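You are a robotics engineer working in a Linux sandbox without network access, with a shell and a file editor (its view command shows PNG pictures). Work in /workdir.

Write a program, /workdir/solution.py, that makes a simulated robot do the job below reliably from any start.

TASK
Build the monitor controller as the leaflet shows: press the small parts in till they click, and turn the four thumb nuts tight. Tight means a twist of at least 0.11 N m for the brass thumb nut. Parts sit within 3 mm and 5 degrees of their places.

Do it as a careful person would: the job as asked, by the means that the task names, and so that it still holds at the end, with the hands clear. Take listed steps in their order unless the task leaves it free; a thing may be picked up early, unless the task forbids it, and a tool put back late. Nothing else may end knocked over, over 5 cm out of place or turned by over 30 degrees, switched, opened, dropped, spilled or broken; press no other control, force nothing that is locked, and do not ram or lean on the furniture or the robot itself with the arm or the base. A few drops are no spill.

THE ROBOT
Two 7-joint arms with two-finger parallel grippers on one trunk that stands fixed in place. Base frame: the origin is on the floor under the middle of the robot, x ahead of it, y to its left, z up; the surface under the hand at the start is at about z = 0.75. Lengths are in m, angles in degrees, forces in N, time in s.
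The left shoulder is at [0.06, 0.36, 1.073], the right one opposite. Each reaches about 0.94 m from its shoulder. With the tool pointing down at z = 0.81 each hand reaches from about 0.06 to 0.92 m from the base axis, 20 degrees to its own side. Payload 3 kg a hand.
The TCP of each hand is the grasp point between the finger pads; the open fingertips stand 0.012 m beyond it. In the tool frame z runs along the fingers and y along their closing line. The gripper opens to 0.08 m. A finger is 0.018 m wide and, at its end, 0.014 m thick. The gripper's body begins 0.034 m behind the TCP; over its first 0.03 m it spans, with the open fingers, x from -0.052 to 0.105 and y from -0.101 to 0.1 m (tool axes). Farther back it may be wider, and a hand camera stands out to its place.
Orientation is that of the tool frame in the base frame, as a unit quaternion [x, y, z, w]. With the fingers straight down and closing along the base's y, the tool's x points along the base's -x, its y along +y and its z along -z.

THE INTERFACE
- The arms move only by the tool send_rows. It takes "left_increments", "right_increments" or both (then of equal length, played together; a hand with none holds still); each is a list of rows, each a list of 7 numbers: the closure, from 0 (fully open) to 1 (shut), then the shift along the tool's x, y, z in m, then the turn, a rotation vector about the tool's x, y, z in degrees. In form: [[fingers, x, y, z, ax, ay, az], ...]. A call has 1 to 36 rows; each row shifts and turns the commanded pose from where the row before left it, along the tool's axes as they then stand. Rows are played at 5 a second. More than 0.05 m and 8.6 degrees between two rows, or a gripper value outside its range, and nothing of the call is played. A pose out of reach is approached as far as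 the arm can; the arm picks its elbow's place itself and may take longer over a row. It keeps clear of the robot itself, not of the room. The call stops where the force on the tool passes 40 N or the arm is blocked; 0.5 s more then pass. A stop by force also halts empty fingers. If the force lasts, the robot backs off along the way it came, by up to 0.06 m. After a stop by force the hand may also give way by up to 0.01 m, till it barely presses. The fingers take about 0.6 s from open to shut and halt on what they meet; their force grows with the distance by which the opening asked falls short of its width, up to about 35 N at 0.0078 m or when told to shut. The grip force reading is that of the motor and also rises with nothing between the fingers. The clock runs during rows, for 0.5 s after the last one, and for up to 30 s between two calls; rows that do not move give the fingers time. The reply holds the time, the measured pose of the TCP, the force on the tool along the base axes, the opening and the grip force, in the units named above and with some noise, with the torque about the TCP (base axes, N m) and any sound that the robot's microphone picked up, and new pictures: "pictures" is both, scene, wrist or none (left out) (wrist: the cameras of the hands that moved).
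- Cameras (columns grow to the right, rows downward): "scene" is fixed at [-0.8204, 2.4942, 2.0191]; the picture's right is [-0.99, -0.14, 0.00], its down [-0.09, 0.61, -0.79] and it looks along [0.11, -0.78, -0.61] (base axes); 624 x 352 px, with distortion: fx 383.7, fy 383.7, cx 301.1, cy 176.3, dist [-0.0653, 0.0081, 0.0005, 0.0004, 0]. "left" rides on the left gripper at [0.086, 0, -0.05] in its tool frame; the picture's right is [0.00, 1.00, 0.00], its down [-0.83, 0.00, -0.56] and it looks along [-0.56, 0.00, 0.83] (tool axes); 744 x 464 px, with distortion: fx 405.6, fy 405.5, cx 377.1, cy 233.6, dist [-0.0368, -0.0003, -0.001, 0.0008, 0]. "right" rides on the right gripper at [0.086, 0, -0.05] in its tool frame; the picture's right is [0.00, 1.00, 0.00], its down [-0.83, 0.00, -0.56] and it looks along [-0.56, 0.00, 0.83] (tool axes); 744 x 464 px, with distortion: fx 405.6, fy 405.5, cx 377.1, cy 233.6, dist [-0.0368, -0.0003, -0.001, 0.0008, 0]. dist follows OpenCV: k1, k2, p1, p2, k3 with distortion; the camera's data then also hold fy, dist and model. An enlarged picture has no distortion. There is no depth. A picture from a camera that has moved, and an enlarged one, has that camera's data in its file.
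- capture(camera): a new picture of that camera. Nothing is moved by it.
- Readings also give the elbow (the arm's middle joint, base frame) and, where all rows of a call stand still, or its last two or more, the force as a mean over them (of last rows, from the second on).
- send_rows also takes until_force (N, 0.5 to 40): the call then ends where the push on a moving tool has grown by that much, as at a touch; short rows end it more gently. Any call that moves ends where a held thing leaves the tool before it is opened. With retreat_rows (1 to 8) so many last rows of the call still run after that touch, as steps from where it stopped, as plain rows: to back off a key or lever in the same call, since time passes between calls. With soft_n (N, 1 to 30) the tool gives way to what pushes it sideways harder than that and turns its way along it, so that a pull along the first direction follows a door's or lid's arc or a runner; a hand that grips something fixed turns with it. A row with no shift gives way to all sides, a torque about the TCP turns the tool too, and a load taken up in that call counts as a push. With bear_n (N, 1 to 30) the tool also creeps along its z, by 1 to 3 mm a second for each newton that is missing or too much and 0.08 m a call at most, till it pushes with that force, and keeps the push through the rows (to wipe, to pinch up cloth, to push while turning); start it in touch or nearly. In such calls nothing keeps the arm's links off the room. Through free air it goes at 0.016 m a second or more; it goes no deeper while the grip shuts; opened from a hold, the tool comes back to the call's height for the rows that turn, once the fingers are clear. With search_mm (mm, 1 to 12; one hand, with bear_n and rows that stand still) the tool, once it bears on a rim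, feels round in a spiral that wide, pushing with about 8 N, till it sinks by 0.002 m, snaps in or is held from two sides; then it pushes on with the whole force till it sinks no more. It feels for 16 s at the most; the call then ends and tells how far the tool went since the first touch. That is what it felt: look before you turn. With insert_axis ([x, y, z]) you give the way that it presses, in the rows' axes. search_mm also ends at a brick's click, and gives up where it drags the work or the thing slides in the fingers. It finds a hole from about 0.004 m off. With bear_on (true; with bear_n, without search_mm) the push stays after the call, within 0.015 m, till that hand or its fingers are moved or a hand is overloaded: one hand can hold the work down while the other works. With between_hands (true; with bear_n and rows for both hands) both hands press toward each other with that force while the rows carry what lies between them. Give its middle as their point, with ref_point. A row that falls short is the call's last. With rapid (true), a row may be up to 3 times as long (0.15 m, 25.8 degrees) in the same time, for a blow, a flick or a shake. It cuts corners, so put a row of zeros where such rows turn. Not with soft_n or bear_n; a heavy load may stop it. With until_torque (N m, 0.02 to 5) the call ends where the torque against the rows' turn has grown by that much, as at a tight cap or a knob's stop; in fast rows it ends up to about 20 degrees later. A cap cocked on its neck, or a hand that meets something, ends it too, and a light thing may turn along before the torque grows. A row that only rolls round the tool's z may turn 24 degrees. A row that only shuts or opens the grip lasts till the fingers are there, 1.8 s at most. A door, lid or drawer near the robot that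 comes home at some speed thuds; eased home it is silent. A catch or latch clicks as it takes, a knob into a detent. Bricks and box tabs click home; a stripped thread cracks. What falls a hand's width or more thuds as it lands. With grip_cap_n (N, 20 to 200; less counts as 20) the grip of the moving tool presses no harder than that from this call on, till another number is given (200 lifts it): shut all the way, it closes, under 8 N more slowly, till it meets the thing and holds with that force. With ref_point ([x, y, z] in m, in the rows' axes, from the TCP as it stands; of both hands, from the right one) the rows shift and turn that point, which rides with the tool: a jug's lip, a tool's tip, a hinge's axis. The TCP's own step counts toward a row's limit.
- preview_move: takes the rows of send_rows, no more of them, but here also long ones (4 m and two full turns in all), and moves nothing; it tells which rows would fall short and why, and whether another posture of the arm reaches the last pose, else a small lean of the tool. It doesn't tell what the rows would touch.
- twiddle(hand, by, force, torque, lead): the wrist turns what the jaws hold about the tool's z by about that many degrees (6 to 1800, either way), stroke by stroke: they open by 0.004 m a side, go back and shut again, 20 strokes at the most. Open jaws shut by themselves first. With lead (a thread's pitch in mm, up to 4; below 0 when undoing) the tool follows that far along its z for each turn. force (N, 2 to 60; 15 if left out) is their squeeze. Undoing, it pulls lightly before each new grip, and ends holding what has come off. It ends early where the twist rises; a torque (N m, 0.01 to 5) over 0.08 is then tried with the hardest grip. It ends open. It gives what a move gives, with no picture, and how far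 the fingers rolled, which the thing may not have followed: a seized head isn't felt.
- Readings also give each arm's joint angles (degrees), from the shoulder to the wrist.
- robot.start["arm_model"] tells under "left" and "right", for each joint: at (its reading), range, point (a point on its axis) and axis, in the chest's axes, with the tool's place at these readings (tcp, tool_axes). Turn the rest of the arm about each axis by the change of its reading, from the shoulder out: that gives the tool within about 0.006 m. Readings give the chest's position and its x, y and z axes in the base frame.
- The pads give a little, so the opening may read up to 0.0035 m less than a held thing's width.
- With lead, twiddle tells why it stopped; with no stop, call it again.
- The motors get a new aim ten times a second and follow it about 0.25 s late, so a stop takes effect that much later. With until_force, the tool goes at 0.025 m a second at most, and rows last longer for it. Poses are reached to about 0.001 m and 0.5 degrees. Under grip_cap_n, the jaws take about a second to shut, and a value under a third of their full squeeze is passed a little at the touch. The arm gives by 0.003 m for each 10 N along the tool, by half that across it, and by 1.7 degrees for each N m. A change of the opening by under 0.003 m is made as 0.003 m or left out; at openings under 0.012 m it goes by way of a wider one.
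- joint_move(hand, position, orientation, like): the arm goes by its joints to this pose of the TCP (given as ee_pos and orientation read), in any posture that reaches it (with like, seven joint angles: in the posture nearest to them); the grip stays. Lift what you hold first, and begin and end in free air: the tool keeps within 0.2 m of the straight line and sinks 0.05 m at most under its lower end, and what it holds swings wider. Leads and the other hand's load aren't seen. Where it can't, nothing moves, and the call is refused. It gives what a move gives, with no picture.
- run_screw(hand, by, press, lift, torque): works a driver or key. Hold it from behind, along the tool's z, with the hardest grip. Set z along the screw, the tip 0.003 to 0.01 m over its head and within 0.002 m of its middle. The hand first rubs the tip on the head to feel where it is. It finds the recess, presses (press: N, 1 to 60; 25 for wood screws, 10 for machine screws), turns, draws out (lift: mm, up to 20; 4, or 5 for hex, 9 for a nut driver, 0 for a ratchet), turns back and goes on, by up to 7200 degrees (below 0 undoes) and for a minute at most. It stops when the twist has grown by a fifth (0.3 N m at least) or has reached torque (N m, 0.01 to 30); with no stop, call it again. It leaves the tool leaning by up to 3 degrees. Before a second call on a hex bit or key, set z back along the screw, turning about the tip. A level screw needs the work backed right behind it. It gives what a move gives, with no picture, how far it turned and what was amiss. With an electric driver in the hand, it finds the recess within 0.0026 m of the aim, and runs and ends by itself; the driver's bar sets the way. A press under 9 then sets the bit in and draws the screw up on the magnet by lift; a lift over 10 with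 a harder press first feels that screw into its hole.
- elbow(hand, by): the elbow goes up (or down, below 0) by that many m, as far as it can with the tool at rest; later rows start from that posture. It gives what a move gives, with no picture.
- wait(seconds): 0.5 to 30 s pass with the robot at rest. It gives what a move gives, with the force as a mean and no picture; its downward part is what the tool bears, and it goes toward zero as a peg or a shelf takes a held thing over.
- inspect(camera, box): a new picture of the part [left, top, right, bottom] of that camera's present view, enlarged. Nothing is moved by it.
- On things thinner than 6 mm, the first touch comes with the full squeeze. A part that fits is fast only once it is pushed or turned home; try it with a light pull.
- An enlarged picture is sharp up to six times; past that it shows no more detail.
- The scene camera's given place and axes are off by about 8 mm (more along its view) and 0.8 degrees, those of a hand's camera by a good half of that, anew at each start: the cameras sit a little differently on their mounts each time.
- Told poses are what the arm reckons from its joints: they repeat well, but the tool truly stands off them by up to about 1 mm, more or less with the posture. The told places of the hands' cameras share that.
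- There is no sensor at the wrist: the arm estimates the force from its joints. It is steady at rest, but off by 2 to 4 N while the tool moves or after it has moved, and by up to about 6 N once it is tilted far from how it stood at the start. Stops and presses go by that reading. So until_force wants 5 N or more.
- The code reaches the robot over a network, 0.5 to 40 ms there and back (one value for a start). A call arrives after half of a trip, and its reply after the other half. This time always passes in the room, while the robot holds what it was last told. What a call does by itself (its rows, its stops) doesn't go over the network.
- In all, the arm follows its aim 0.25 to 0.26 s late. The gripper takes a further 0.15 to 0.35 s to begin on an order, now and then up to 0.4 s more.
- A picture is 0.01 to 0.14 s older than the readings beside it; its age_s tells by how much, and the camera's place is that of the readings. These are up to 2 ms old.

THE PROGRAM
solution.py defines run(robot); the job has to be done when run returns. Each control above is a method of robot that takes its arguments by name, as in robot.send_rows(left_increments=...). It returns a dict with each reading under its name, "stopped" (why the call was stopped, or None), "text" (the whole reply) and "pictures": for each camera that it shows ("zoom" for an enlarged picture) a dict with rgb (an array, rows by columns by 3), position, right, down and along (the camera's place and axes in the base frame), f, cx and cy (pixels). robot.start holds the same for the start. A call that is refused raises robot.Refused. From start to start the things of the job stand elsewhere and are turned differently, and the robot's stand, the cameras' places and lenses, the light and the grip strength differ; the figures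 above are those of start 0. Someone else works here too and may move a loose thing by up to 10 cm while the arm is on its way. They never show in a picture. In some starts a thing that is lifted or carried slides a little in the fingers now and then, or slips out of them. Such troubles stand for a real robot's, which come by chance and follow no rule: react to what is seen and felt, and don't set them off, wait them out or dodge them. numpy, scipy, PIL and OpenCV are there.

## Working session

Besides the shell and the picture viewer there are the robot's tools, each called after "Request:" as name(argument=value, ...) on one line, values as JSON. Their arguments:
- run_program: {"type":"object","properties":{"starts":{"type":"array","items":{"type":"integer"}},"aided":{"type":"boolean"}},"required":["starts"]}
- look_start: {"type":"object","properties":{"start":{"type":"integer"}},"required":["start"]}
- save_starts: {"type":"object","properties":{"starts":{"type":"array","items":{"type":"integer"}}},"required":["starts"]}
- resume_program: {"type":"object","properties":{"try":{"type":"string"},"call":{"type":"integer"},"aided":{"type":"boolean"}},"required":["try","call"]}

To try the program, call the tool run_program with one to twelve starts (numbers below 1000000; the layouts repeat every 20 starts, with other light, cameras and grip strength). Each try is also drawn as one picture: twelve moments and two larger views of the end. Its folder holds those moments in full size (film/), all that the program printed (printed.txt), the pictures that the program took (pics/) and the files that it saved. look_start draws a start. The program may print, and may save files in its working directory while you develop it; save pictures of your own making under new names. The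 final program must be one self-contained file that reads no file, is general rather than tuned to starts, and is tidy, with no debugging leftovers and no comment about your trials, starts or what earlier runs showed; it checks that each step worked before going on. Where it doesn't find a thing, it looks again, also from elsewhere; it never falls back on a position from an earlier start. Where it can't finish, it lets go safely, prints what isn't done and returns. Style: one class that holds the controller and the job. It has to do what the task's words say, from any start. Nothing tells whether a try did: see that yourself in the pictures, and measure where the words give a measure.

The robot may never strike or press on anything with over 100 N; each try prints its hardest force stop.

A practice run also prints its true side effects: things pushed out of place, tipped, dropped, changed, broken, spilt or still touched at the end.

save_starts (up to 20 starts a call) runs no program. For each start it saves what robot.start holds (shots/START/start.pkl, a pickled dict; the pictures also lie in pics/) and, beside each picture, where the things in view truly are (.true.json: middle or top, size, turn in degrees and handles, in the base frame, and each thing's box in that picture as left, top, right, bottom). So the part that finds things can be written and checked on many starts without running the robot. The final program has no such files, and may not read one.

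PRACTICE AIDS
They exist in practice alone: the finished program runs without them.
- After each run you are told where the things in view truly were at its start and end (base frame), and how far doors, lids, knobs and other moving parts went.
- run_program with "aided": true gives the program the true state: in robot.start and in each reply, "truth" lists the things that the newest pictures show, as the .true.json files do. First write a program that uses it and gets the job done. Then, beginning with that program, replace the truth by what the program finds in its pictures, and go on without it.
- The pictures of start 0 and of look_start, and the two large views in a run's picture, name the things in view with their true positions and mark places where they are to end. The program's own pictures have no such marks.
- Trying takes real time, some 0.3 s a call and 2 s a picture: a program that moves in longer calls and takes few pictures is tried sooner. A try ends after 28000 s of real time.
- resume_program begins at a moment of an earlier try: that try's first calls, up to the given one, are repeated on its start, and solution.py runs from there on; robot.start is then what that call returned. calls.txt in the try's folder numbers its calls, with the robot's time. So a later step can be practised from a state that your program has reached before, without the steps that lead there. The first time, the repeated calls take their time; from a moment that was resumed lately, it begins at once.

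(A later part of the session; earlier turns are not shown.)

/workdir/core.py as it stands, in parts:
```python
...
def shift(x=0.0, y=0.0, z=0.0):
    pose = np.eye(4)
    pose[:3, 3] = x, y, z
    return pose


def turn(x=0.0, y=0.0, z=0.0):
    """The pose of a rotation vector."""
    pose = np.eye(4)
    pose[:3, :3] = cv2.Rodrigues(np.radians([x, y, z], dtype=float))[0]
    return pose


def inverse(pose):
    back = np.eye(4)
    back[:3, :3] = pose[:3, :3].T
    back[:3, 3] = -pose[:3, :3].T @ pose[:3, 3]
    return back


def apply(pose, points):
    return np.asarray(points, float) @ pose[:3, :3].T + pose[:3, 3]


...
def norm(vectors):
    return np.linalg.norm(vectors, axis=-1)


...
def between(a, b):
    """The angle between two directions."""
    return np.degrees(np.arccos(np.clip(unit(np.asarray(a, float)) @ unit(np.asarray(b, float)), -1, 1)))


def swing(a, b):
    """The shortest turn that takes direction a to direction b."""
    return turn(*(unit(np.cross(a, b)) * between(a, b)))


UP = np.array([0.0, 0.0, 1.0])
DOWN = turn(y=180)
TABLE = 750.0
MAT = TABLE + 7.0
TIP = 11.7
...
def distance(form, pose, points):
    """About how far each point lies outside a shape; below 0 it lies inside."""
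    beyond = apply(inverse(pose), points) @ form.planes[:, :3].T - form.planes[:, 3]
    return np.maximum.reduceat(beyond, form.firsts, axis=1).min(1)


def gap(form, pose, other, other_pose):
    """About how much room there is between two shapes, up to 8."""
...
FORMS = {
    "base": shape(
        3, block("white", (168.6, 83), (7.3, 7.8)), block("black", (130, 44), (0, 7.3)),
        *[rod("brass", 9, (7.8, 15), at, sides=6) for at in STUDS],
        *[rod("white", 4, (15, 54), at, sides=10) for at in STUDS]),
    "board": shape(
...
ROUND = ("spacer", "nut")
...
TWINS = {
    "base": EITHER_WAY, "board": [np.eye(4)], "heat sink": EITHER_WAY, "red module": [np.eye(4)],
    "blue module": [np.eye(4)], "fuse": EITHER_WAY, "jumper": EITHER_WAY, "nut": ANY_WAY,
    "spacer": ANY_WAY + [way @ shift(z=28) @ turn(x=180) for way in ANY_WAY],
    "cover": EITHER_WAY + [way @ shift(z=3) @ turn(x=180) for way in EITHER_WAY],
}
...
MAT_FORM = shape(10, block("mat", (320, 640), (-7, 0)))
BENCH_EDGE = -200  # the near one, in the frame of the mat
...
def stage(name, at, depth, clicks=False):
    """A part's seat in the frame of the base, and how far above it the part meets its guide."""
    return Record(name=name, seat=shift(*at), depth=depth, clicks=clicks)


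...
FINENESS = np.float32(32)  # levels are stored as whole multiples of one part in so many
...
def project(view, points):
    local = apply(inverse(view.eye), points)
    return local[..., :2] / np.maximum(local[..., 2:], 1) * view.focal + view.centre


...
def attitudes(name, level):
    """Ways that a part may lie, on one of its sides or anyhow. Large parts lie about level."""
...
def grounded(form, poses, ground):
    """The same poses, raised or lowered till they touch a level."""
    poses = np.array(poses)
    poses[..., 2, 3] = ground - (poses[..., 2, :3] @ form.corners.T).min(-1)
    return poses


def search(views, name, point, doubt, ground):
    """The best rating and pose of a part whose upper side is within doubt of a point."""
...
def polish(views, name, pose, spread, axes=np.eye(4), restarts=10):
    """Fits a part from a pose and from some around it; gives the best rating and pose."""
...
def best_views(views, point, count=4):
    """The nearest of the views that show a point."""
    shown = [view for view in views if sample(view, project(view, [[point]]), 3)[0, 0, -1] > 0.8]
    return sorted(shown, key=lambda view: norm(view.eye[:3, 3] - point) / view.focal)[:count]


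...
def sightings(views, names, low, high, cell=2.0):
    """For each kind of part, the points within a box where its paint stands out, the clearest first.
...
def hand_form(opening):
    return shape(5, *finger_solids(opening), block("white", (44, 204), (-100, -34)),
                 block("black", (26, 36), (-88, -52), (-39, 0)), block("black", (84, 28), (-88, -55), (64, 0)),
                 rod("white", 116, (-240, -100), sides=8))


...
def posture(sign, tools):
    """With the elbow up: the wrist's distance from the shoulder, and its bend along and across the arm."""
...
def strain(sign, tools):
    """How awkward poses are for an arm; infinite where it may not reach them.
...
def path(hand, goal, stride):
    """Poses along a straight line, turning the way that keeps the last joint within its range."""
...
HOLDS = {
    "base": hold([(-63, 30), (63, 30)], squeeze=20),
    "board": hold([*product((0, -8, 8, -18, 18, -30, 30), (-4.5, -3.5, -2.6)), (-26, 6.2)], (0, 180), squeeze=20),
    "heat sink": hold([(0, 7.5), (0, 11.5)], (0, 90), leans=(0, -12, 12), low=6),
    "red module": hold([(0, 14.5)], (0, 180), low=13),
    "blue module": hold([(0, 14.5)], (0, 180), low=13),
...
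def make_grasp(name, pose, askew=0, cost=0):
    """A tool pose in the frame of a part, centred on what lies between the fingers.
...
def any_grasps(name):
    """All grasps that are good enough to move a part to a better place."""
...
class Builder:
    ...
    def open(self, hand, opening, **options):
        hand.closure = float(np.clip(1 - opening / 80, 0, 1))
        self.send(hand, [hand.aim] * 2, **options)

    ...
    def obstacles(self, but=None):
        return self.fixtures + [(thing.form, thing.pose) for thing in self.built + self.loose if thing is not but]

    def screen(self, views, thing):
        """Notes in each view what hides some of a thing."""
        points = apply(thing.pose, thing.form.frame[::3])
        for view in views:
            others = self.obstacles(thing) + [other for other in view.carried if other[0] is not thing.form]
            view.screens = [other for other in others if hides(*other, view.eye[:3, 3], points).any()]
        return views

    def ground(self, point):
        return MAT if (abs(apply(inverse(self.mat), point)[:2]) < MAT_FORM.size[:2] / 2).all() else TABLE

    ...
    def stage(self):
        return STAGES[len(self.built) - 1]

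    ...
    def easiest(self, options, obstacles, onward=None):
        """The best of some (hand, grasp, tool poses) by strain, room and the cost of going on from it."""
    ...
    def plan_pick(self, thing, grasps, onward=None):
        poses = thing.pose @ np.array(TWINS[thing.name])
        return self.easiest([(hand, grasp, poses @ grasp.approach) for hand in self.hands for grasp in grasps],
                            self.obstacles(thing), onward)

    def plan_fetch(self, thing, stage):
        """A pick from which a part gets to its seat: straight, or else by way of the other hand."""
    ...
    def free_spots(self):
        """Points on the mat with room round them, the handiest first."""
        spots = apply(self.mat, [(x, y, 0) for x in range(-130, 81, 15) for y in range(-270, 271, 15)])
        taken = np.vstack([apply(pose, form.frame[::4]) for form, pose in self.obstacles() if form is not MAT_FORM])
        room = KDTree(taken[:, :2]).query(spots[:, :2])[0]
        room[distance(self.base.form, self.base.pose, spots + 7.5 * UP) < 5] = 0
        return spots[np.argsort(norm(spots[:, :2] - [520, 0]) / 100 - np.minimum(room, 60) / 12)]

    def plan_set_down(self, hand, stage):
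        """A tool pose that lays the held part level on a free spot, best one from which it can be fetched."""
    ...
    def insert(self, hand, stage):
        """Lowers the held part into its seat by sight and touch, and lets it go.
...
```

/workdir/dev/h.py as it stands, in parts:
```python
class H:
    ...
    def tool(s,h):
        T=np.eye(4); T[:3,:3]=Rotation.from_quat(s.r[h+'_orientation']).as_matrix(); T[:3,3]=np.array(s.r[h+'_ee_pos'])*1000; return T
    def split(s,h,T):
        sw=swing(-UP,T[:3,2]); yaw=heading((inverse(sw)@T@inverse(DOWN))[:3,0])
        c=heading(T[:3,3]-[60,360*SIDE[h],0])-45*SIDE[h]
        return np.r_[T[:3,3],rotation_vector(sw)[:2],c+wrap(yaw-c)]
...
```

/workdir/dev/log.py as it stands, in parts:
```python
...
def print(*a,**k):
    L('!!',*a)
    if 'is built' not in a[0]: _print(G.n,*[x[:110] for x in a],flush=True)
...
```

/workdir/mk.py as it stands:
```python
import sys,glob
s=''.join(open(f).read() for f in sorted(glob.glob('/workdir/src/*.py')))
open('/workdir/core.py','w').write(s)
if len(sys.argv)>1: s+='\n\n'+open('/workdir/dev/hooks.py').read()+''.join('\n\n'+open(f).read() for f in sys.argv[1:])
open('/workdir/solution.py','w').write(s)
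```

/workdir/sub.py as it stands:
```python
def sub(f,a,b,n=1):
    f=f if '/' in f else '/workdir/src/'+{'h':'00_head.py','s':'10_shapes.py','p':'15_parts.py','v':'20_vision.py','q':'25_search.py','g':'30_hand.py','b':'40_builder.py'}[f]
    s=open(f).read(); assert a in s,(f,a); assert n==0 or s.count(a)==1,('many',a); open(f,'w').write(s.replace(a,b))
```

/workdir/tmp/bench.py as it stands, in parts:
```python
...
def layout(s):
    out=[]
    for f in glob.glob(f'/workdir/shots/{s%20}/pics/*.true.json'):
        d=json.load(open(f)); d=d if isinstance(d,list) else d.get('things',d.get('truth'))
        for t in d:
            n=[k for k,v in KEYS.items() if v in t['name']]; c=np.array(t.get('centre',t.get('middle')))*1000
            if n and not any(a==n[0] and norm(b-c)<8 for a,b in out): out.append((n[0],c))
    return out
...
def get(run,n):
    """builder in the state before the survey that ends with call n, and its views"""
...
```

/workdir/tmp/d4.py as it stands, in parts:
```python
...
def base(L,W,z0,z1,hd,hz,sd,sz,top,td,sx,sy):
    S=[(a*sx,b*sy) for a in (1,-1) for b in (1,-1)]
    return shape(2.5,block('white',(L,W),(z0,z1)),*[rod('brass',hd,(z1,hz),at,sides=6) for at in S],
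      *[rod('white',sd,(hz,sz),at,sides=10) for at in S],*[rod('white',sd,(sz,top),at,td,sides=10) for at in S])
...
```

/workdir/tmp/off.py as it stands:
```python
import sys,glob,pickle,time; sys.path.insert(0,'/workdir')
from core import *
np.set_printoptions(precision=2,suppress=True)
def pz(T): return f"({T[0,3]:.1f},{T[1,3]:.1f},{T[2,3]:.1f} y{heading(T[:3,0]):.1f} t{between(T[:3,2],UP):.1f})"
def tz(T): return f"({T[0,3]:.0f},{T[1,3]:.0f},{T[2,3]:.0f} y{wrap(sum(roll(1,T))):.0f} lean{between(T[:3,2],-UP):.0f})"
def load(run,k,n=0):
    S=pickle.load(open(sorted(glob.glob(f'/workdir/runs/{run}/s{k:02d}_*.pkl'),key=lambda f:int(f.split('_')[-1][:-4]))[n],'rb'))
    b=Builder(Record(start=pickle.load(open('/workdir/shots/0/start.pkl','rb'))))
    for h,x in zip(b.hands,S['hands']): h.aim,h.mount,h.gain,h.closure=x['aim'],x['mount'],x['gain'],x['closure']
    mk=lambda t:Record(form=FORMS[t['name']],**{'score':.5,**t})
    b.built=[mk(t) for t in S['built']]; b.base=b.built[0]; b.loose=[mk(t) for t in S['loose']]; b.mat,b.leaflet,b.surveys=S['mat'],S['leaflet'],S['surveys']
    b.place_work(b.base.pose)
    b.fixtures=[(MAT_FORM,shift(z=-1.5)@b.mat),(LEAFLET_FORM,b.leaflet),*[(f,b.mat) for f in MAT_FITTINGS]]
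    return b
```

View /workdir/runs/061_start85/o0830_study_nut.jpg

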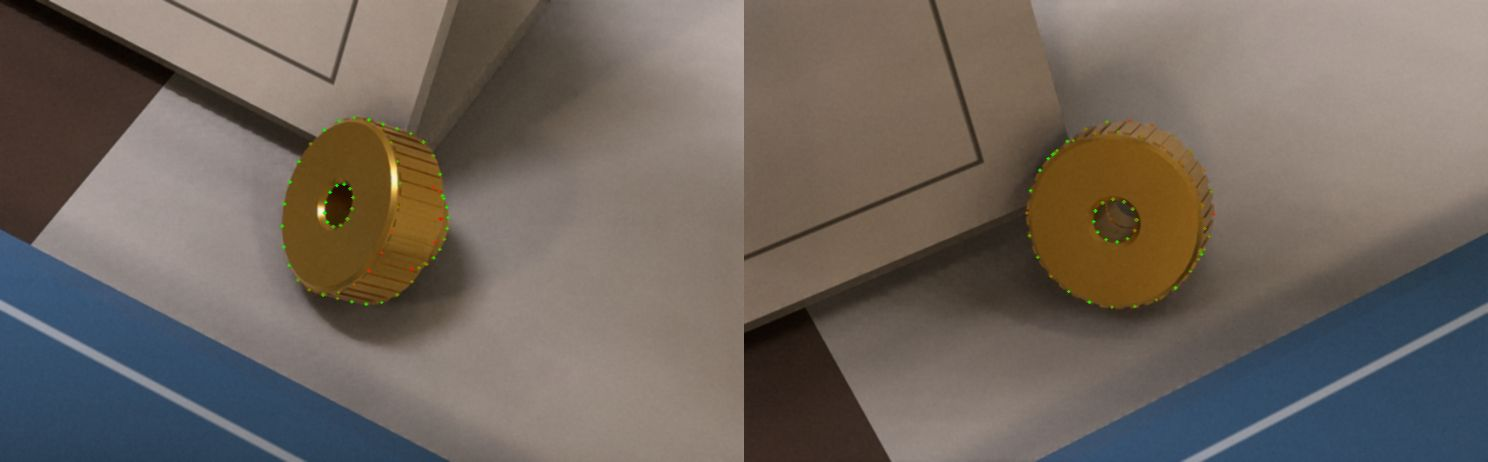

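```bash
cd /workdir/tmp && cat > d2.py <<'E'
from off import *
for spot in ([520,0,887],[460,0,887],[580,0,887],[520,0,950]):
  for ang in (90,120,135,150):
    best=(np.inf,)
    for inward,lean,spin in product((0,15,30,45,60,75),(30,45,60,67,75,90),range(0,360,15)):
        M=shift(*spot)@turn(y=inward)@turn(x=lean)@turn(z=spin)   # taker = right
        tk=[M@turn(z=a)@DOWN for a in (0,90,180,270)]
        gv=[M@turn(y=ang)@DOWN@turn(z=f) for f in (0,180)]
        a=strain(-1,np.array(tk)); b=strain(1,np.array(gv))
        c=a.min()+b.min()
        if c<best[0]: best=(c,inward,lean,spin,a.min(),b.min(),tz(tk[a.argmin()]),np.round(posture(-1,tk[a.argmin()])),tz(gv[b.argmin()]),np.round(posture(1,gv[b.argmin()])))
    print(spot,ang,*[np.round(x,1) if not isinstance(x,str) else x for x in best])
E
python3 d2.py; grep -h "hand_over" ../runs/06[01]*/log.txt | awk '{print $2,$3,$4,$5,$6,$7,$8}' | head -30
```

```text
[520, 0, 887] 90 3.5 60 45 165 3.1 0.4 (520,0,887 y48 lean69) [550.  79.  59.] (520,0,887 y-48 lean22) [427.   6.   4.]
[520, 0, 887] 120 6.7 75 67 120 4.5 2.2 (520,0,887 y66 lean84) [500.  64.  82.] (520,0,887 y-57 lean57) [490.  37. -57.]
[520, 0, 887] 135 9.1 75 67 90 4.5 4.6 (520,0,887 y36 lean84) [500.  64.  82.] (520,0,887 y-35 lean84) [497.  58. -83.]
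[520, 0, 887] 150 inf
[460, 0, 887] 90 3.9 60 45 165 3.1 0.8 (460,0,887 y48 lean69) [494.  70.  61.] (460,0,887 y-48 lean22) [382.   3.   5.]
[460, 0, 887] 120 7.2 60 60 90 3.6 3.6 (460,0,887 y53 lean76) [451.  43.  74.] (460,0,887 y-53 lean76) [451.  43. -74.]
[460, 0, 887] 135 9.6 75 67 90 4.5 5.1 (460,0,887 y36 lean84) [445.  42.  83.] (460,0,887 y-35 lean84) [442.  32. -84.]
[460, 0, 887] 150 inf
[580, 0, 887] 90 3.4 60 45 165 3.0 0.4 (580,0,887 y48 lean69) [607.  88.  58.] (580,0,887 y-48 lean22) [475.  10.   2.]
[580, 0, 887] 120 6.2 45 60 90 3.1 3.1 (580,0,887 y63 lean69) [542.  45.  69.] (580,0,887 y-63 lean69) [542.  45. -69.]
[580, 0, 887] 135 7.9 60 67 90 3.9 4.0 (580,0,887 y48 lean79) [543.  49.  78.] (580,0,887 y-47 lean79) [540.  45. -79.]
[580, 0, 887] 150 inf
[520, 0, 950] 90 3.2 60 30 165 2.6 0.6 (520,0,950 y57 lean64) [592.  98.  46.] (520,0,950 y-33 lean26) [417.   9.   3.]
[520, 0, 950] 120 6.2 45 60 90 3.1 3.1 (520,0,950 y63 lean69) [477.  40.  69.] (520,0,950 y-63 lean69) [477.  40. -69.]
[520, 0, 950] 135 8.2 60 67 90 3.9 4.3 (520,0,950 y48 lean79) [475.  39.  78.] (520,0,950 y-47 lean79) [472.  34. -79.]
[520, 0, 950] 150 inf
hand_over blue module 0.55 (518.6,44.6,887.4 y-0.4 t52.8)
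hand_over red module 0.62 (517.7,44.3,886.9 y-0.5 t51.3)
hand_over fuse 0.65 (517.7,43.2,887.6 y165.7 t33.5) moved
hand_over jumper 0.59 (517.7,44.7,886.7 y-0.5 t52.0) moved
hand_over nut 0.66 (518.6,-0.8,886.1 y116.4 t51.6) moved
hand_over blue module 0.6 (517.2,9.0,886.2 y-0.3 t52.4)
hand_over red module 0.61 (517.5,9.2,885.1 y-0.2 t51.4)
hand_over fuse 0.59 (518.5,9.6,887.1 y-8.5 t65.1) moved
hand_over jumper 0.64 (519.4,10.0,887.2 y179.2 t52.2) moved
hand_over spacer 0.65 (519.4,24.5,887.7 y-117.0 t52.2) moved
hand_over blue module 0.56 (515.1,0.4,886.5 y0.1 t52.9)
hand_over red module 0.61 (515.3,-1.4,885.1 y-0.5 t52.1)
hand_over fuse 0.61 (514.3,1.3,886.0 y12.8 t33.1) moved
hand_over jumper 0.57 (515.5,0.6,887.1 y179.7 t52.5) moved
hand_over heat sink 0.6 (568.4,4.1,887.3 y116.4 t52.3)
hand_over blue module 0.59 (568.3,5.1,887.0 y-0.2 t52.1)
hand_over red module 0.65 (567.8,4.7,886.9 y-179.9 t51.7)
hand_over fuse 0.59 (569.4,5.2,885.3 y-166.4 t32.8) moved
hand_over jumper 0.59 (569.8,4.9,887.5 y-179.2 t52.0) moved
hand_over blue module 0.62 (399.6,-36.0,886.5 y16.1 t40.9)
hand_over red module 0.65 (396.9,-33.9,884.8 y146.2 t40.8)
hand_over fuse 0.66 (398.8,-36.1,886.7 y-123.7 t29.5) moved
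hand_over jumper 0.56 (400.3,-35.7,887.0 y16.6 t41.0) moved
hand_over blue module 0.65 (568.7,-10.6,887.9 y-0.1 t52.0)
hand_over red module 0.67 (569.3,-11.5,886.4 y0.4 t51.9)
hand_over fuse 0.59 (567.6,-8.3,886.7 y-158.4 t64.0) moved
hand_over jumper 0.65 (568.4,-9.5,887.3 y-179.4 t51.6) moved
hand_over spacer 0.56 (569.4,-9.6,887.2 y117.5 t52.8) moved
hand_over blue module 0.65 (516.7,3.8,887.5 y0.2 t51.6)
hand_over red module 0.64 (517.3,4.0,886.6 y-0.4 t51.8)
```

```bash
cd /workdir && grep -n "!!\|stock" runs/061_start85/log.txt | cut -c1-170; cat tmp/bench.py; grep -n "fuse" runs/061_start9[34]/log.txt | grep "!!\|stock" | cut -c1-330
```

```text
1:  32 stock 192 s (570.0,54.9,757.0 y47.0 t0.0) board[513,261,771]0.70 cover[617,261,765]0.46 spacer[667,327,771]0.83 spacer[704,158,769]0.79 spacer[553,-62,771]0.78 nut
204: 652 !! Trouble with the nut: the right hand doesn't get to where it should
205: 686 stock 11 s (573.8,62.1,757.0 y-131.6 t0.0) nut[635,-179,763]0.77 nut[736,-231,763]0.76 nut[734,-179,763]0.75 nut[601,108,809]0.67
254: 795 !! Trouble with the nut: stopped in row 4 (right hand): the held thing left the tool; the commanded pose is now the measured one
255: 823 stock 10 s (573.9,61.6,757.0 y-131.8 t0.0) nut[780,-177,754]0.64 nut[693,127,763]0.63
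258: 830 !! Trouble with the nut: there is no way to grasp the nut
259: 856 stock 16 s (573.7,61.9,757.0 y-131.8 t0.0) nut[693,127,762]0.66 nut[780,-178,757]0.55
283: 939 !! Trouble with the nut: there is no way to grasp the nut
284: 967 !! Trouble with the nut: the board isn't to be seen
285: 991 stock 17 s (573.8,61.7,757.0 y-131.7 t0.0) nut[780,-178,757]0.55 nut[514,-91,762]0.50
288: 998 !! Trouble with the nut: there is no way to grasp the nut
289:1026 stock 20 s (573.8,62.7,757.0 y-131.7 t0.0) nut[514,-91,763]0.57 nut[780,-178,757]0.43
311:1096 !! Trouble with the nut: stopped in row 4 (right hand): the held thing left the tool; the commanded pose is now the measured one
312:1127 stock 13 s (574.0,62.2,757.0 y-131.7 t0.0) nut[517,-92,763]0.57 nut[780,-178,757]0.43
338:1205 !! Trouble with the nut: there is no way to grasp the nut
339:1231 stock 11 s (574.1,62.0,757.0 y-131.8 t0.0) nut[469,-46,762]0.50 nut[780,-178,757]0.46
362:1340 !! Trouble with the nut: there is no way to grasp the nut
363:1368 !! Trouble with the nut: the board isn't to be seen
364:1393 !! Trouble with the nut: the board isn't to be seen
365:1396 !! Not built in: nut, nut
from off import *
import json,re,os
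from PIL import Image
KEYS={'base':'base','board':'green con','heat sink':'sink','red module':'red f','blue module':'blue a','fuse':'fuse','jumper':'jumper','spacer':'spacer','cover':'cover','nut':'nut'}
def layout(s):
    out=[]
    for f in glob.glob(f'/workdir/shots/{s%20}/pics/*.true.json'):
        d=json.load(open(f)); d=d if isinstance(d,list) else d.get('things',d.get('truth'))
        for t in d:
            n=[k for k,v in KEYS.items() if v in t['name']]; c=np.array(t.get('centre',t.get('middle')))*1000
            if n and not any(a==n[0] and norm(b-c)<8 for a,b in out): out.append((n[0],c))
    return out
def surveys(run):
    return [int(l.split()[0]) for l in open(f'/workdir/runs/{run}/log.txt') if l.split()[1]=='stock']
def get(run,n):
    """builder in the state before the survey that ends with call n, and its views"""
    fs=sorted(glob.glob(f'/workdir/runs/{run}/s*_*.pkl'),key=lambda f:int(f.split('_')[-1][:-4]))
    prev=[f for f in fs if int(f.split('_')[-1][:-4])<n]; f=prev[-1] if prev else fs[0]
    k=int(f.split('/')[-1][1:3]); same=[g for g in fs if g.split('/')[-1][:3]==f.split('/')[-1][:3]]
    b=load(run,k,same.index(f)); b.surveys+=bool(prev)
    if not prev: b.loose=[]; b.base.pose=None
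    zs=sorted(glob.glob(f'/workdir/runs/{run}/pics/*_zoom.json'),key=lambda f:int(f.split('/')[-1].split('_')[0]))
    zs=zs[:sum('inspect' in l and int(l.split()[0])<=n for l in open(f'/workdir/runs/{run}/calls.txt'))][-8:]
    nominal=Builder(Record(start=pickle.load(open('/workdir/shots/0/start.pkl','rb')))).hands
    views=[]
    for i,z in enumerate(zs):
        p=json.load(open(z)); p['rgb']=np.array(Image.open(z[:-4]+'png').convert('RGB')); h=b.hands[i//4]
        eye=shift(*1000*np.array(p['position'])); eye[:3,:3]=Rotation.from_matrix(np.transpose([p[a] for a in('right','down','along')])).as_matrix()
        views.append(make_view(p,eye@inverse(nominal[i//4].mount),h.mount,h.gain,finger_form(80)))
    return b,views
RUNS=[r.split('/')[-1] for r in sorted(glob.glob('/workdir/runs/045_*'))]
if __name__=='__main__':
    for s in range(20): print(s,len(layout(s)),end='; ')
    print([(r,len(surveys(r))) for r in RUNS])
runs/061_start93/log.txt:78: 274 !! Trouble with the fuse: no fuse is to be seen
runs/061_start93/log.txt:79: 307 stock 20 s (669.5,68.1,757.0 y80.7 t0.0) cover[666,260,766]0.49 spacer[748,191,770]0.85 spacer[763,54,770]0.80 nut[582,127,762]0.78 nut[771,-229,763]0.76 nut[610,-214,762]0.76 jumper[709,-233,761]0.73 spacer[635,404,764]0.69 nut[788,-143,762]0.69 spacer[686,411,764]0.68 fuse[555,80,758]0.53
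runs/061_start94/log.txt:81: 312 !! Trouble with the fuse: no fuse is to be seen
runs/061_start94/log.txt:84: 347 !! Trouble with the fuse: no fuse is to be seen
runs/061_start94/log.txt:85: 376 stock 25 s (616.3,33.6,757.0 y33.2 t0.0) cover[566,260,766]0.49 nut[486,-33,763]0.81 nut[449,-187,762]0.79 spacer[580,142,771]0.79 nut[574,-119,763]0.78 spacer[470,350,771]0.77 nut[688,-120,763]0.75 spacer[688,165,771]0.73 jumper[571,-266,761]0.72 spacer[539,410,764]0.66 fuse[409,-102,760]0.47
```

```bash
cd /workdir && cp -r src src_061 && cat > tmp/e1.py <<'E'
import sys; sys.path.insert(0,'/workdir')
from sub import sub
sub('g','''    """Grasps from the side or from below that leave the top of a part free."""
    low = HOLDS[name].low
    if low is None:
        return []
    yaws = [0] if name in ROUND else range(0, 360, 90)
    poses = [shift(z=low - 9) @ turn(z=yaw) @ DOWN @ turn(y=-90) @ shift(z=depth - TIP)
             for yaw, depth in product(yaws, (3.5, 2, 0.5))]
    grasps = [make_grasp(name, pose) for pose in poses + [turn(z=yaw) @ shift(z=low - TIP) for yaw in (0, 90)]]
    return [grasp for grasp in grasps if grasp.touch > 3]
''','''    """Grasps from the side that leave the top of a part free."""
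    low = HOLDS[name].low
    yaws = [] if low is None else [0] if name in ROUND else range(0, 360, 90)
    grasps = [make_grasp(name, shift(z=low - 9) @ turn(z=yaw) @ DOWN @ turn(y=-90) @ shift(z=depth - TIP))
              for yaw, depth in product(yaws, (3.5, 2, 0.5))]
    return [grasp for grasp in grasps if grasp.touch > 3]


@cache
def level_poses(name):
    return grounded(FORMS[name], (attitudes(name, True)[:, None] @ np.array(TWINS[name])).reshape(-1, 4, 4), 0)


def layings(name, grasp):
    """For each level pose: the tool pose that lays a part down so, and a cost.

    The part may drop a little where the fingers touch first. Upside down, it can't be fetched.
    """
    poses = level_poses(name)
    tools = poses @ grasp.pose
    drops = np.maximum(grounded(hand_form(grasp.opening), tools, 0)[:, 2, 3] - tools[:, 2, 3], 0)
    tools[:, 2, 3] += drops
    return tools, np.where(drops < 3.5, drops, np.inf) + 12 * (poses[:, 2, 2] < -0.9)
''')
sub('g','''    """All grasps that are good enough to move a part to a better place."""''','''    """All grasps that are good enough to lay a part down better."""''')
sub('g','''    poses = [pose for pose in poses if make_grasp(name, pose).touch > 7]
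    return [make_grasp(name, pose, askew) for pose in poses for askew in (0, -12, 12)]
''','''    grasps = []
    for pose in poses:
        grasp = make_grasp(name, pose)
        tools, costs = layings(name, grasp)
        cost = (costs + 5 * (1 + tools[:, 2, 2])).min()
        grasps += [make_grasp(name, pose, askew, cost) for askew in (0, -12, 12) if grasp.touch > 7]
    return grasps


def rough_grasps(thing):
    """Grasps that take a cornered part from above, across whatever lies between the fingers."""
    middle = inverse(thing.pose) @ shift(*apply(thing.pose, thing.form.middle))
    grasps = [make_grasp(thing.name, middle @ turn(z=yaw) @ DOWN @ turn(y=lean) @ shift(offset, 0, depth - TIP))
              for yaw, lean, offset, depth in product(range(0, 360, 10), (0, -20, 20, -40, 40), (0, -6, 6), (4, 2, 0))]
    return [grasp for grasp in grasps if 2 < grasp.width < 68]
''')
sub('b','''        ways = (attitudes(load.name, True)[:, None] @ np.array(TWINS[load.name])).reshape(-1, 4, 4)
        plans = []
        for spot in self.free_spots()[:90:3]:
            poses = grounded(load.form, shift(*spot) @ ways, MAT + 0.5)
            for pose in poses[np.argsort(strain(hand.sign, poses @ grasp.pose))[:14]]:
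                plan = self.easiest([(hand, grasp, (pose @ grasp.pose)[None])], self.obstacles())
                if plan.cost < np.inf and all(gap(load.form, pose, *other) > 4 for other in self.obstacles()[1:]):
                    plan.cost += min(self.plan_fetch(Record(name=load.name, form=load.form, pose=pose), stage).cost, 50)
                    plans.append(plan)
            if plans and min(plan.cost for plan in plans) < 9 + len(plans) / 2:
                break
''','''        (tools, costs), plans = layings(load.name, grasp), []
        for spot in self.free_spots()[:90:3]:
            there = shift(*spot + 0.5 * UP)
            for k in np.argsort(costs + strain(hand.sign, there @ tools))[:14]:
                laid = Record(name=load.name, form=load.form, pose=there @ level_poses(load.name)[k])
                plan = self.easiest([(hand, grasp, there @ tools[[k]])], self.obstacles())
                plan.cost += costs[k] - grasp.cost
                if plan.cost < np.inf and all(gap(laid.form, laid.pose, *other) > 4 for other in self.obstacles()[1:]):
                    plan.cost += min(self.plan_fetch(laid, stage).cost, 30)
                    plans.append(plan)
            if plans and min(plan.cost for plan in plans) < 9 + len(plans) / 2:
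                break
''')
sub('b','''        for _ in range(3):
            plan = self.plan_fetch(thing, stage)''','''        for _ in range(4):
            plan = self.plan_fetch(thing, stage)''')
sub('b','''            plan = self.plan_pick(thing, any_grasps(thing.name))
            if plan.cost == np.inf:
                break
''','''            plan = self.plan_pick(thing, any_grasps(thing.name))
            if plan.cost == np.inf:
                plan = self.plan_pick(thing, rough_grasps(thing))
            if plan.cost == np.inf:
                break
''')
E
python3 tmp/e1.py && python3 mk.py && cd tmp && cat > mc.py <<'E'
from off import *
def sim(b,t,st,verbose=False):
    steps=[]
    for _ in range(4):
        p=b.plan_fetch(t,st)
        if p.cost<np.inf: steps.append(('top' if p.straight else 'low')+f'{p.cost:.0f}'); return True,steps
        p=b.plan_pick(t,any_grasps(t.name)); kind='any'
        if p.cost==np.inf: p=b.plan_pick(t,rough_grasps(t)); kind='rough'
        if p.cost==np.inf: steps.append('NONE'); return False,steps
        h=p.hand; h.load,h.grasp,h.hold,h.width=t,p.grasp,inverse(p.grasp.pose),p.grasp.width
        h.tool=p.tool; t.pose=h.tool@h.hold
        g=b.plan_set_down(h,st); h.load=None
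        t.pose=g@h.hold; low=apply(t.pose,t.form.corners)[:,2].min()-MAT; t.pose=shift(z=-low)@t.pose
        steps.append(f'{kind}{p.cost:.0f} {h.side[0]} w{p.grasp.width:.0f} tch{p.grasp.touch} {tz(p.tool)}->{tz(g)} drop{low:.1f} t{between(t.pose[:3,2],UP):.0f}')
    return False,steps
def rest(b,name,rng,mode,near=None):
    f=FORMS[name]
    for _ in range(1000):
        xy=apply(b.mat,[rng.uniform(-185,185),rng.uniform(-340,340),0]) if near is None else near+np.r_[rng.normal(size=2)*25,0]
        ups={'nut':[(0,0,1),(0,0,-1),(0,0,-1),(1,0,0),(0,.77,.64)],'spacer':[(0,0,1),(1,0,0),(1,0,0)],'heat sink':[(0,0,1),(0,0,-1),(1,0,0),(0,1,0)]}.get(name,[(0,1,0),(0,-1,0),(0,1,0),(0,-1,0),(1,0,0),(0,0,-1)])
        up=ups[rng.integers(len(ups))]
        R=turn(z=rng.uniform(0,360))@(turn(x=180) if up==(0,0,-1) else swing(up,UP))
        P=shift(*xy)@R@shift(*-f.middle); P=grounded(f,P,TABLE)
        obs=[(MAT_FORM,b.mat)]+b.obstacles()[1:]
        if gap(f,grounded(f,P,MAT),*obs[1])<0.5 or gap(f,P,*obs[1])<0.5: continue
        z=70
        while z>0 and min(gap(f,shift(z=z-1)@P,*o) for o in obs if norm(o[1][:2,3]-xy[:2])<400)>-0.01: z-=1
        P=shift(z=z)@P
        # supported under its middle?
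        m=apply(P,f.middle); below=[np.r_[m[:2]+d,TABLE+z-1.2] for d in ((0,0),(2,0),(-2,0),(0,2),(0,-2))]
        if z==0 or all(min(distance(*o,[q])[0] for o in obs)<0.8 for q in below): return P,up,z
if __name__=='__main__':
    rng=np.random.default_rng(int(sys.argv[1])); runs=[r.split('/')[-1] for r in sorted(glob.glob('/workdir/runs/06[01]_*')) if '76' not in r]
    for i in range(int(sys.argv[2])):
        run=runs[rng.integers(len(runs))]; k=int(rng.choice(eval(sys.argv[3]) if len(sys.argv)>3 else [2,3,4,5,6,7,9,10,12,13,14]))
        b=load(run,k); st=b.stage(); c=[t for t in b.loose if t.name==st.name]
        if not c: continue
        t=c[0]; b.loose=[x for x in b.loose if x is not t]
        mode=rng.integers(3); near=[None,t.pose[:3,3]*[1,1,0],(b.base.pose@st.seat)[:3,3]*[1,1,0]][mode]
        t.pose,up,z=rest(b,t.name,rng,mode,near); at=apply(t.pose,t.form.middle); P=t.pose.copy(); t0=time.time()
        ok,steps=sim(b,t,st)
        print('OK  ' if ok else 'FAIL',run,k,t.name,up,at.round(),'z',z,f'{time.time()-t0:.0f}s',steps,flush=True)
        if not ok: pickle.dump((run,k,P),open(f'/workdir/tmp/fail_{sys.argv[1]}_{i}.pkl','wb'))
E
(timeout 550 python3 mc.py 1 40 > mc1.txt 2>&1 &); timeout 550 python3 mc.py 2 40 "[12,13,14]" > mc2.txt 2>&1; cat mc1.txt mc2.txt | cut -c1-330
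```

```text
OK   060_start78 7 spacer (0, 0, 1) [600.   8. 779.] z 15 0s ['top4']
OK   060_start77 2 heat sink (0, 0, -1) [573.   5. 765.] z 7 15s ['any4 l w22 tch47 (581,14,774 y-132 lean30)->(510,0,780 y-135 lean60) drop0.5 t90', 'low5']
OK   060_start77 6 jumper (1, 0, 0) [745.  -2. 762.] z 7 10s ['any3 l w22 tch24 (750,-3,771 y-9 lean0)->(512,2,771 y-135 lean0) drop0.5 t90', 'low7']
OK   061_start96 5 fuse (0, 0, -1) [601. -76. 766.] z 7 8s ['any7 r w1 tch14 (600,-73,783 y100 lean60)->(576,-9,772 y120 lean30) drop2.2 t90', 'low9']
OK   060_start72 9 spacer (1, 0, 0) [797. 116. 771.] z 15 52s ['any3 l w27 tch24 (805,121,781 y29 lean0)->(525,-2,773 y-45 lean0) drop0.5 t90', 'low8']
OK   060_start68 5 fuse (0, 1, 0) [ 619. -234.  760.] z 7 0s ['low11']
OK   060_start77 2 heat sink (1, 0, 0) [695. -11. 792.] z 31 1s ['low6']
OK   061_start87 13 nut (0, 0, -1) [591.  37. 811.] z 55 6s ['any6 l w9 tch18 (594,41,825 y-122 lean60)->(476,-13,772 y-120 lean30) drop1.2 t90', 'low8']
OK   060_start63 4 red module (0, 1, 0) [550. 269. 768.] z 15 8s ['any1 l w16 tch27 (545,271,779 y-19 lean0)->(515,5,772 y-90 lean0) drop0.5 t90', 'low7']
OK   061_start91 3 blue module (0, 1, 0) [568. 207. 760.] z 7 0s ['low9']
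OK   060_start68 9 spacer (0, 0, 1) [700. 222. 764.] z 0 0s ['top9']
OK   060_start64 3 blue module (0, 1, 0) [630.  -3. 760.] z 7 0s ['low7']
OK   061_start96 3 blue module (0, 0, -1) [780. 108. 792.] z 31 7s ['any10 r w6 tch24 (780,100,805 y99 lean32)->(558,30,777 y135 lean60) drop1.3 t90', 'low7']
OK   061_start80 14 nut (0, 0.77, 0.64) [652.   8. 764.] z 7 2s ['any3 r w18 tch22 (655,8,778 y66 lean22)->(432,15,772 y120 lean30) drop0.9 t0', 'top3']
OK   060_start63 7 spacer (1, 0, 0) [719. 188. 763.] z 7 1s ['low10']
OK   060_start63 10 spacer (0, 0, 1) [607. -91. 771.] z 7 1s ['top5']
OK   061_start93 14 nut (0, 0.77, 0.64) [749. 129. 764.] z 7 2s ['any3 l w18 tch22 (751,131,778 y-27 lean22)->(513,-10,772 y-120 lean30) drop0.9 t0', 'top3']
OK   060_start72 10 spacer (0, 0, 1) [623. 458. 764.] z 0 0s ['top5']
OK   061_start93 12 nut (0, 0, -1) [ 765. -233.  774.] z 18 5s ['any6 r w9 tch18 (763,-228,788 y111 lean60)->(531,-7,772 y150 lean30) drop1.2 t90', 'low8']
OK   061_start93 14 nut (0, 0, 1) [719. 131. 771.] z 15 0s ['top3']
OK   060_start70 13 nut (0, 0, 1) [674. 210. 763.] z 7 2s ['any1 l w18 tch36 (671,215,774 y-58 lean0)->(567,-5,774 y-75 lean0) drop0.5 t0', 'top3']
OK   060_start68 13 nut (1, 0, 0) [ 565. -112.  814.] z 55 5s ['any1 r w11 tch36 (560,-112,824 y9 lean0)->(464,-38,776 y150 lean0) drop0.5 t90', 'low8']
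OK   061_start94 14 nut (0, 0, -1) [706.  25. 763.] z 7 7s ['any15 l w9 tch24 (709,21,776 y-36 lean12)->(449,-20,776 y-90 lean0) drop0.5 t180', 'any6 r w9 tch18 (446,-11,777 y120 lean60)->(461,-7,772 y150 lean30) drop1.2 t90', 'low8']
OK   061_start89 13 nut (1, 0, 0) [752. -69. 766.] z 7 0s ['low9']
OK   061_start91 13 nut (0, 0.77, 0.64) [ 605. -113.  764.] z 7 6s ['any3 r w18 tch24 (603,-108,777 y138 lean28)->(477,16,774 y120 lean15) drop0.5 t90', 'low8']
OK   060_start62 14 nut (0, 0, -1) [ 551. -100.  763.] z 7 3s ['any7 r w9 tch18 (553,-104,777 y-67 lean60)->(541,27,772 y120 lean30) drop1.2 t90', 'low8']
OK   060_start62 12 nut (0, 0, 1) [478. 132. 756.] z 0 0s ['top4']
OK   060_start70 14 nut (0, 0, -1) [797.  32. 763.] z 7 3s ['any8 l w9 tch18 (794,29,777 y-133 lean60)->(581,-17,772 y150 lean30) drop1.2 t90', 'low7']
OK   060_start64 13 nut (0, 0, 1) [ 737. -319.  763.] z 7 0s ['top3']
OK   060_start61 13 nut (0, 0.77, 0.64) [718.  82. 764.] z 7 5s ['any2 l w18 tch24 (716,88,773 y-75 lean10)->(518,44,778 y-75 lean30) drop0.5 t90', 'low7']
OK   061_start91 12 nut (0, 0.77, 0.64) [ 653. -220.  764.] z 7 2s ['any2 r w18 tch31 (662,-218,773 y17 lean20)->(484,5,776 y150 lean30) drop0.5 t0', 'top3']
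OK   061_start80 12 nut (0, 0.77, 0.64) [ 681. -265.  764.] z 7 2s ['any2 r w18 tch31 (684,-257,773 y71 lean20)->(453,-85,776 y165 lean30) drop0.5 t0', 'top3']
OK   060_start68 12 nut (0, 0, 1) [458. -97. 763.] z 7 0s ['top3']
OK   061_start86 12 nut (1, 0, 0) [479. 156. 766.] z 7 0s ['low10']
OK   061_start95 12 nut (0, 0.77, 0.64) [540.  88. 776.] z 19 6s ['any2 l w18 tch24 (542,85,787 y-67 lean10)->(523,-8,772 y-60 lean30) drop0.5 t90', 'low8']
OK   061_start91 14 nut (0, 0.77, 0.64) [582. 210. 764.] z 7 6s ['any3 l w18 tch18 (585,213,773 y-138 lean25)->(482,3,776 y-120 lean15) drop0.5 t90', 'low8']
OK   061_start95 12 nut (0, 0, 1) [687.  93. 811.] z 55 0s ['top3']
OK   061_start95 13 nut (0, 0, -1) [558.  22. 763.] z 7 5s ['any6 l w9 tch18 (556,18,777 y-123 lean60)->(532,1,772 y-180 lean30) drop1.2 t90', 'low8']
OK   061_start93 12 nut (0, 0, -1) [658.  47. 811.] z 55 4s ['any6 l w9 tch18 (656,43,825 y-125 lean60)->(529,10,772 y-135 lean30) drop1.2 t90', 'low7']
OK   061_start87 13 nut (0, 0, -1) [629.  73. 771.] z 15 4s ['any8 l w18 tch14 (643,73,774 y-179 lean30)->(482,27,780 y-120 lean60) drop0.5 t90', 'low8']
OK   061_start85 14 nut (1, 0, 0) [463.  48. 766.] z 7 0s ['low8']
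OK   060_start70 13 nut (0, 0.77, 0.64) [ 653. -130.  764.] z 7 3s ['any2 r w18 tch23 (652,-126,776 y79 lean16)->(566,0,774 y105 lean30) drop0.5 t90', 'low7']
OK   061_start85 14 nut (1, 0, 0) [ 740. -219.  766.] z 7 4s ['any1 r w11 tch36 (746,-221,776 y-20 lean0)->(470,-40,776 y75 lean0) drop0.5 t90', 'low8']
OK   060_start64 12 nut (0, 0, -1) [626.  16. 763.] z 7 4s ['any6 r w9 tch18 (622,19,777 y133 lean60)->(576,52,772 y120 lean30) drop1.2 t90', 'low7']
OK   061_start87 12 nut (1, 0, 0) [584. 122. 766.] z 7 0s ['low11']
OK   061_start94 12 nut (0, 0, -1) [529.  -7. 763.] z 7 3s ['any6 l w9 tch18 (526,-11,777 y-129 lean60)->(476,22,772 y-150 lean30) drop1.2 t90', 'low8']
OK   061_start80 12 nut (1, 0, 0) [607. -65. 766.] z 7 0s ['low9']
OK   060_start62 13 nut (1, 0, 0) [ 734. -165.  766.] z 7 0s ['low8']
OK   060_start61 14 nut (0, 0.77, 0.64) [ 526. -191.  764.] z 7 0s ['top6']
OK   060_start70 13 nut (0, 0, -1) [693.  95. 763.] z 7 3s ['any10 r w9 tch18 (694,90,777 y-66 lean60)->(576,-22,772 y120 lean30) drop1.2 t90', 'low7']
OK   060_start68 12 nut (0, 0, 1) [ 446. -286.  775.] z 19 0s ['top3']
OK   060_start63 14 nut (1, 0, 0) [ 703. -149.  766.] z 7 0s ['low9']
OK   060_start70 14 nut (1, 0, 0) [857.  62. 766.] z 7 7s ['any3 l w11 tch28 (848,67,773 y-33 lean30)->(572,-6,778 y-135 lean0) drop0.5 t90', 'low7']
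OK   061_start87 12 nut (0, 0, -1) [539.  29. 763.] z 7 4s ['any9 r w9 tch10 (535,34,778 y122 lean61)->(483,-64,773 y165 lean30) drop0.5 t90', 'low8']
OK   061_start85 13 nut (0, 0, -1) [ 685. -255.  763.] z 7 5s ['any6 r w9 tch18 (686,-251,777 y89 lean60)->(509,-101,772 y135 lean30) drop1.2 t90', 'low8']
OK   060_start68 12 nut (0, 0, 1) [ 587. -223.  763.] z 7 0s ['top3']
OK   060_start72 12 nut (1, 0, 0) [619.  93. 766.] z 7 10s ['any2 l w11 tch16 (610,95,774 y-12 lean0)->(525,12,775 y-135 lean0) drop0.5 t90', 'low7']
OK   060_start72 12 nut (0, 0, -1) [ 574. -184.  763.] z 7 5s ['any6 r w9 tch18 (578,-185,777 y-24 lean60)->(528,-5,772 y135 lean30) drop1.2 t90', 'low7']
```

```bash
cd /workdir/tmp && pkill -f mc.py; cat > d3.py <<'E'
from bench import *
import core
for run,n in [('061_start85',967),('061_start85',1368),('061_start85',1393),('061_start85',991),('061_start94',1010),('061_start94',780)]:
    b,views=get(run,n)
    for host in (b.built[1],b.built[0]):
        near=best_views(views,apply(host.pose,host.form.middle))
        for v in near: v.screens=[]
        s0,p0=polish(near,host.name,host.pose,[1,1,1,2,2,2],restarts=0)
        s1,p1=polish(b.screen(near,host),host.name,host.pose,[1,1,1,2,2,2],restarts=0)
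        s2,p2=polish(b.screen(near,host),host.name,host.pose,[4,4,.05,.03,.03,4],restarts=0)
        print(run,n,host.name,round(s0,2),round(s1,2),round(s2,2),pz(host.pose),pz(p2),len(near))
E
python3 d3.py
```

```text
Traceback (most recent call last):
  File "/workdir/tmp/d3.py", line 9, in <module>
    s1,p1=polish(b.screen(near,host),host.name,host.pose,[1,1,1,2,2,2],restarts=0)
                 ~~~~~~~~^^^^^^^^^^^
  File "/workdir/core.py", line 1042, in screen
    others = self.obstacles(thing) + [other for other in view.carried if other[0] is not thing.form]
                                                         ^^^^^^^^^^^^
AttributeError: 'types.SimpleNamespace' object has no attribute 'carried'
```

```bash
cd /workdir/tmp && sed -i 's/    return b,views/    for v in views: v.carried=[]\n    return b,views/' bench.py && python3 d3.py; cat > d4.py <<'E'
from bench import *
import core
for run,n,truth in [('061_start93',32,(555,80,758)),('061_start94',32,(409,-102,760)),('061_start94',347,(409,-102,760))]:
    b,views=get(run,n)
    print([ (k,c.round()) for k,c in layout(int(run.split('start')[1])) if k=='fuse'])
    seen=sightings(views,{'fuse'},b.mat[:3,3]+[BENCH_EDGE-8,-420,-1],b.mat[:3,3]+[192,450,37])['fuse']
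    print(run,n,pz(b.mat),'seen',seen[:8].round(2))
    near=best_views(views,np.array(truth)); s,p=search(near,'fuse',np.array(truth)+[0,0,2.],4,b.ground(np.array(truth))); print(len(near),s,pz(p),apply(inverse(b.mat),apply(p,FORMS['fuse'].middle)))
    ims=[]
    for v in near:
        c=project(v,np.array([truth],float))[0].astype(int); im=np.clip(v.levels[0][...,2::-1]*(1.2/FINENESS),0,255).astype(np.uint8)
        im=cv2.copyMakeBorder(im,60,60,60,60,0)[c[1]:c[1]+120,c[0]:c[0]+120]; ims.append(cv2.resize(im,None,fx=2.5,fy=2.5))
    cv2.imwrite(f'f_{run}_{n}.png',np.hstack(ims+[ims[0]*0]*(4-len(ims))))
cv2.imwrite('f.png',np.vstack([cv2.imread(f) for f in sorted(glob.glob('f_061*png'))]))
E
python3 d4.py
```

```text
061_start85 967 board 0.25 0.28 0.3 (573.7,61.9,773.6 y-131.8 t0.0) (574.8,61.8,773.6 y-131.7 t0.0) 4
061_start85 967 base 0.45 0.6 0.6 (573.7,61.9,757.0 y-131.8 t0.0) (574.3,61.5,757.0 y-132.0 t0.0) 4
061_start85 1368 board 0.27 0.29 0.3 (574.1,62.0,773.6 y-131.8 t0.0) (574.7,61.7,773.6 y-131.7 t0.0) 4
061_start85 1368 base 0.42 0.59 0.58 (574.1,62.0,757.0 y-131.8 t0.0) (574.3,61.5,757.0 y-132.0 t0.0) 4
061_start85 1393 board 0.28 0.3 0.31 (574.1,62.0,773.6 y-131.8 t0.0) (574.7,61.7,773.6 y-131.7 t0.0) 4
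061_start85 1393 base 0.46 0.62 0.62 (574.1,62.0,757.0 y-131.8 t0.0) (574.4,61.6,757.0 y-132.0 t0.0) 4
061_start85 991 board 0.29 0.32 0.34 (573.7,61.9,773.6 y-131.8 t0.0) (574.6,61.3,773.6 y-131.6 t0.0) 4
061_start85 991 base 0.42 0.56 0.55 (573.7,61.9,757.0 y-131.8 t0.0) (574.3,61.2,757.0 y-132.1 t0.0) 4
061_start94 1010 board 0.3 0.35 0.37 (614.5,31.2,773.6 y32.6 t0.0) (615.7,29.9,773.6 y32.8 t0.0) 4
061_start94 1010 base 0.34 0.52 0.51 (614.5,31.2,757.0 y32.6 t0.0) (614.9,29.7,757.0 y32.8 t0.0) 4
061_start94 780 board 0.31 0.35 0.39 (616.4,32.9,773.6 y33.1 t0.0) (617.6,31.7,773.6 y32.8 t0.0) 4
061_start94 780 base 0.42 0.57 0.57 (616.4,32.9,757.0 y33.1 t0.0) (616.8,31.5,757.0 y33.1 t0.0) 4
[('fuse', array([555.,  80., 760.]))]
061_start93 32 (648.4,44.8,757.0 y0.0 t0.0) seen [[558.43  78.79 759.5    0.44]
 [440.43 176.79 784.     0.4 ]
 [440.43 414.79 784.     0.39]
 [440.43 322.79 791.     0.38]
 [440.43 370.79 791.     0.38]
 [440.43 346.79 791.     0.37]
 [440.43 274.79 791.     0.37]
 [440.43 286.79 791.     0.37]]
4 0.5203868510642523 (547.9,72.7,759.9 y124.7 t90.0) [-92.81  33.21   2.88]
[]
061_start94 32 (548.6,45.0,757.0 y-0.0 t0.0) seen [[ 340.6  -150.98  756.      0.42]
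 [ 340.6   -54.98  766.5     0.42]
 [ 340.6  -126.98  777.      0.39]
 [ 340.6    69.02  791.      0.37]
 [ 340.6  -110.98  791.      0.36]
 [ 340.6    47.02  791.      0.35]
 [ 340.6   119.02  784.      0.34]
 [ 340.6   107.02  791.      0.34]]
3 0.4834886112198117 (406.8,-94.9,759.9 y19.0 t89.9) [-138.72 -148.79    2.91]
[]
061_start94 347 (548.6,45.0,757.0 y-0.0 t0.0) seen [[340.6   31.02 756.     0.39]
 [340.6  423.02 766.5    0.39]
 [340.6  297.02 773.5    0.39]
 [340.6  169.02 763.     0.38]
 [340.6  209.02 766.5    0.38]
 [340.6  381.02 770.     0.38]
 [340.6  347.02 770.     0.38]
 [340.6  -42.98 756.     0.38]]
3 0.42788932031453886 (406.7,-95.0,759.9 y19.9 t89.9) [-138.73 -148.79    2.91]
```

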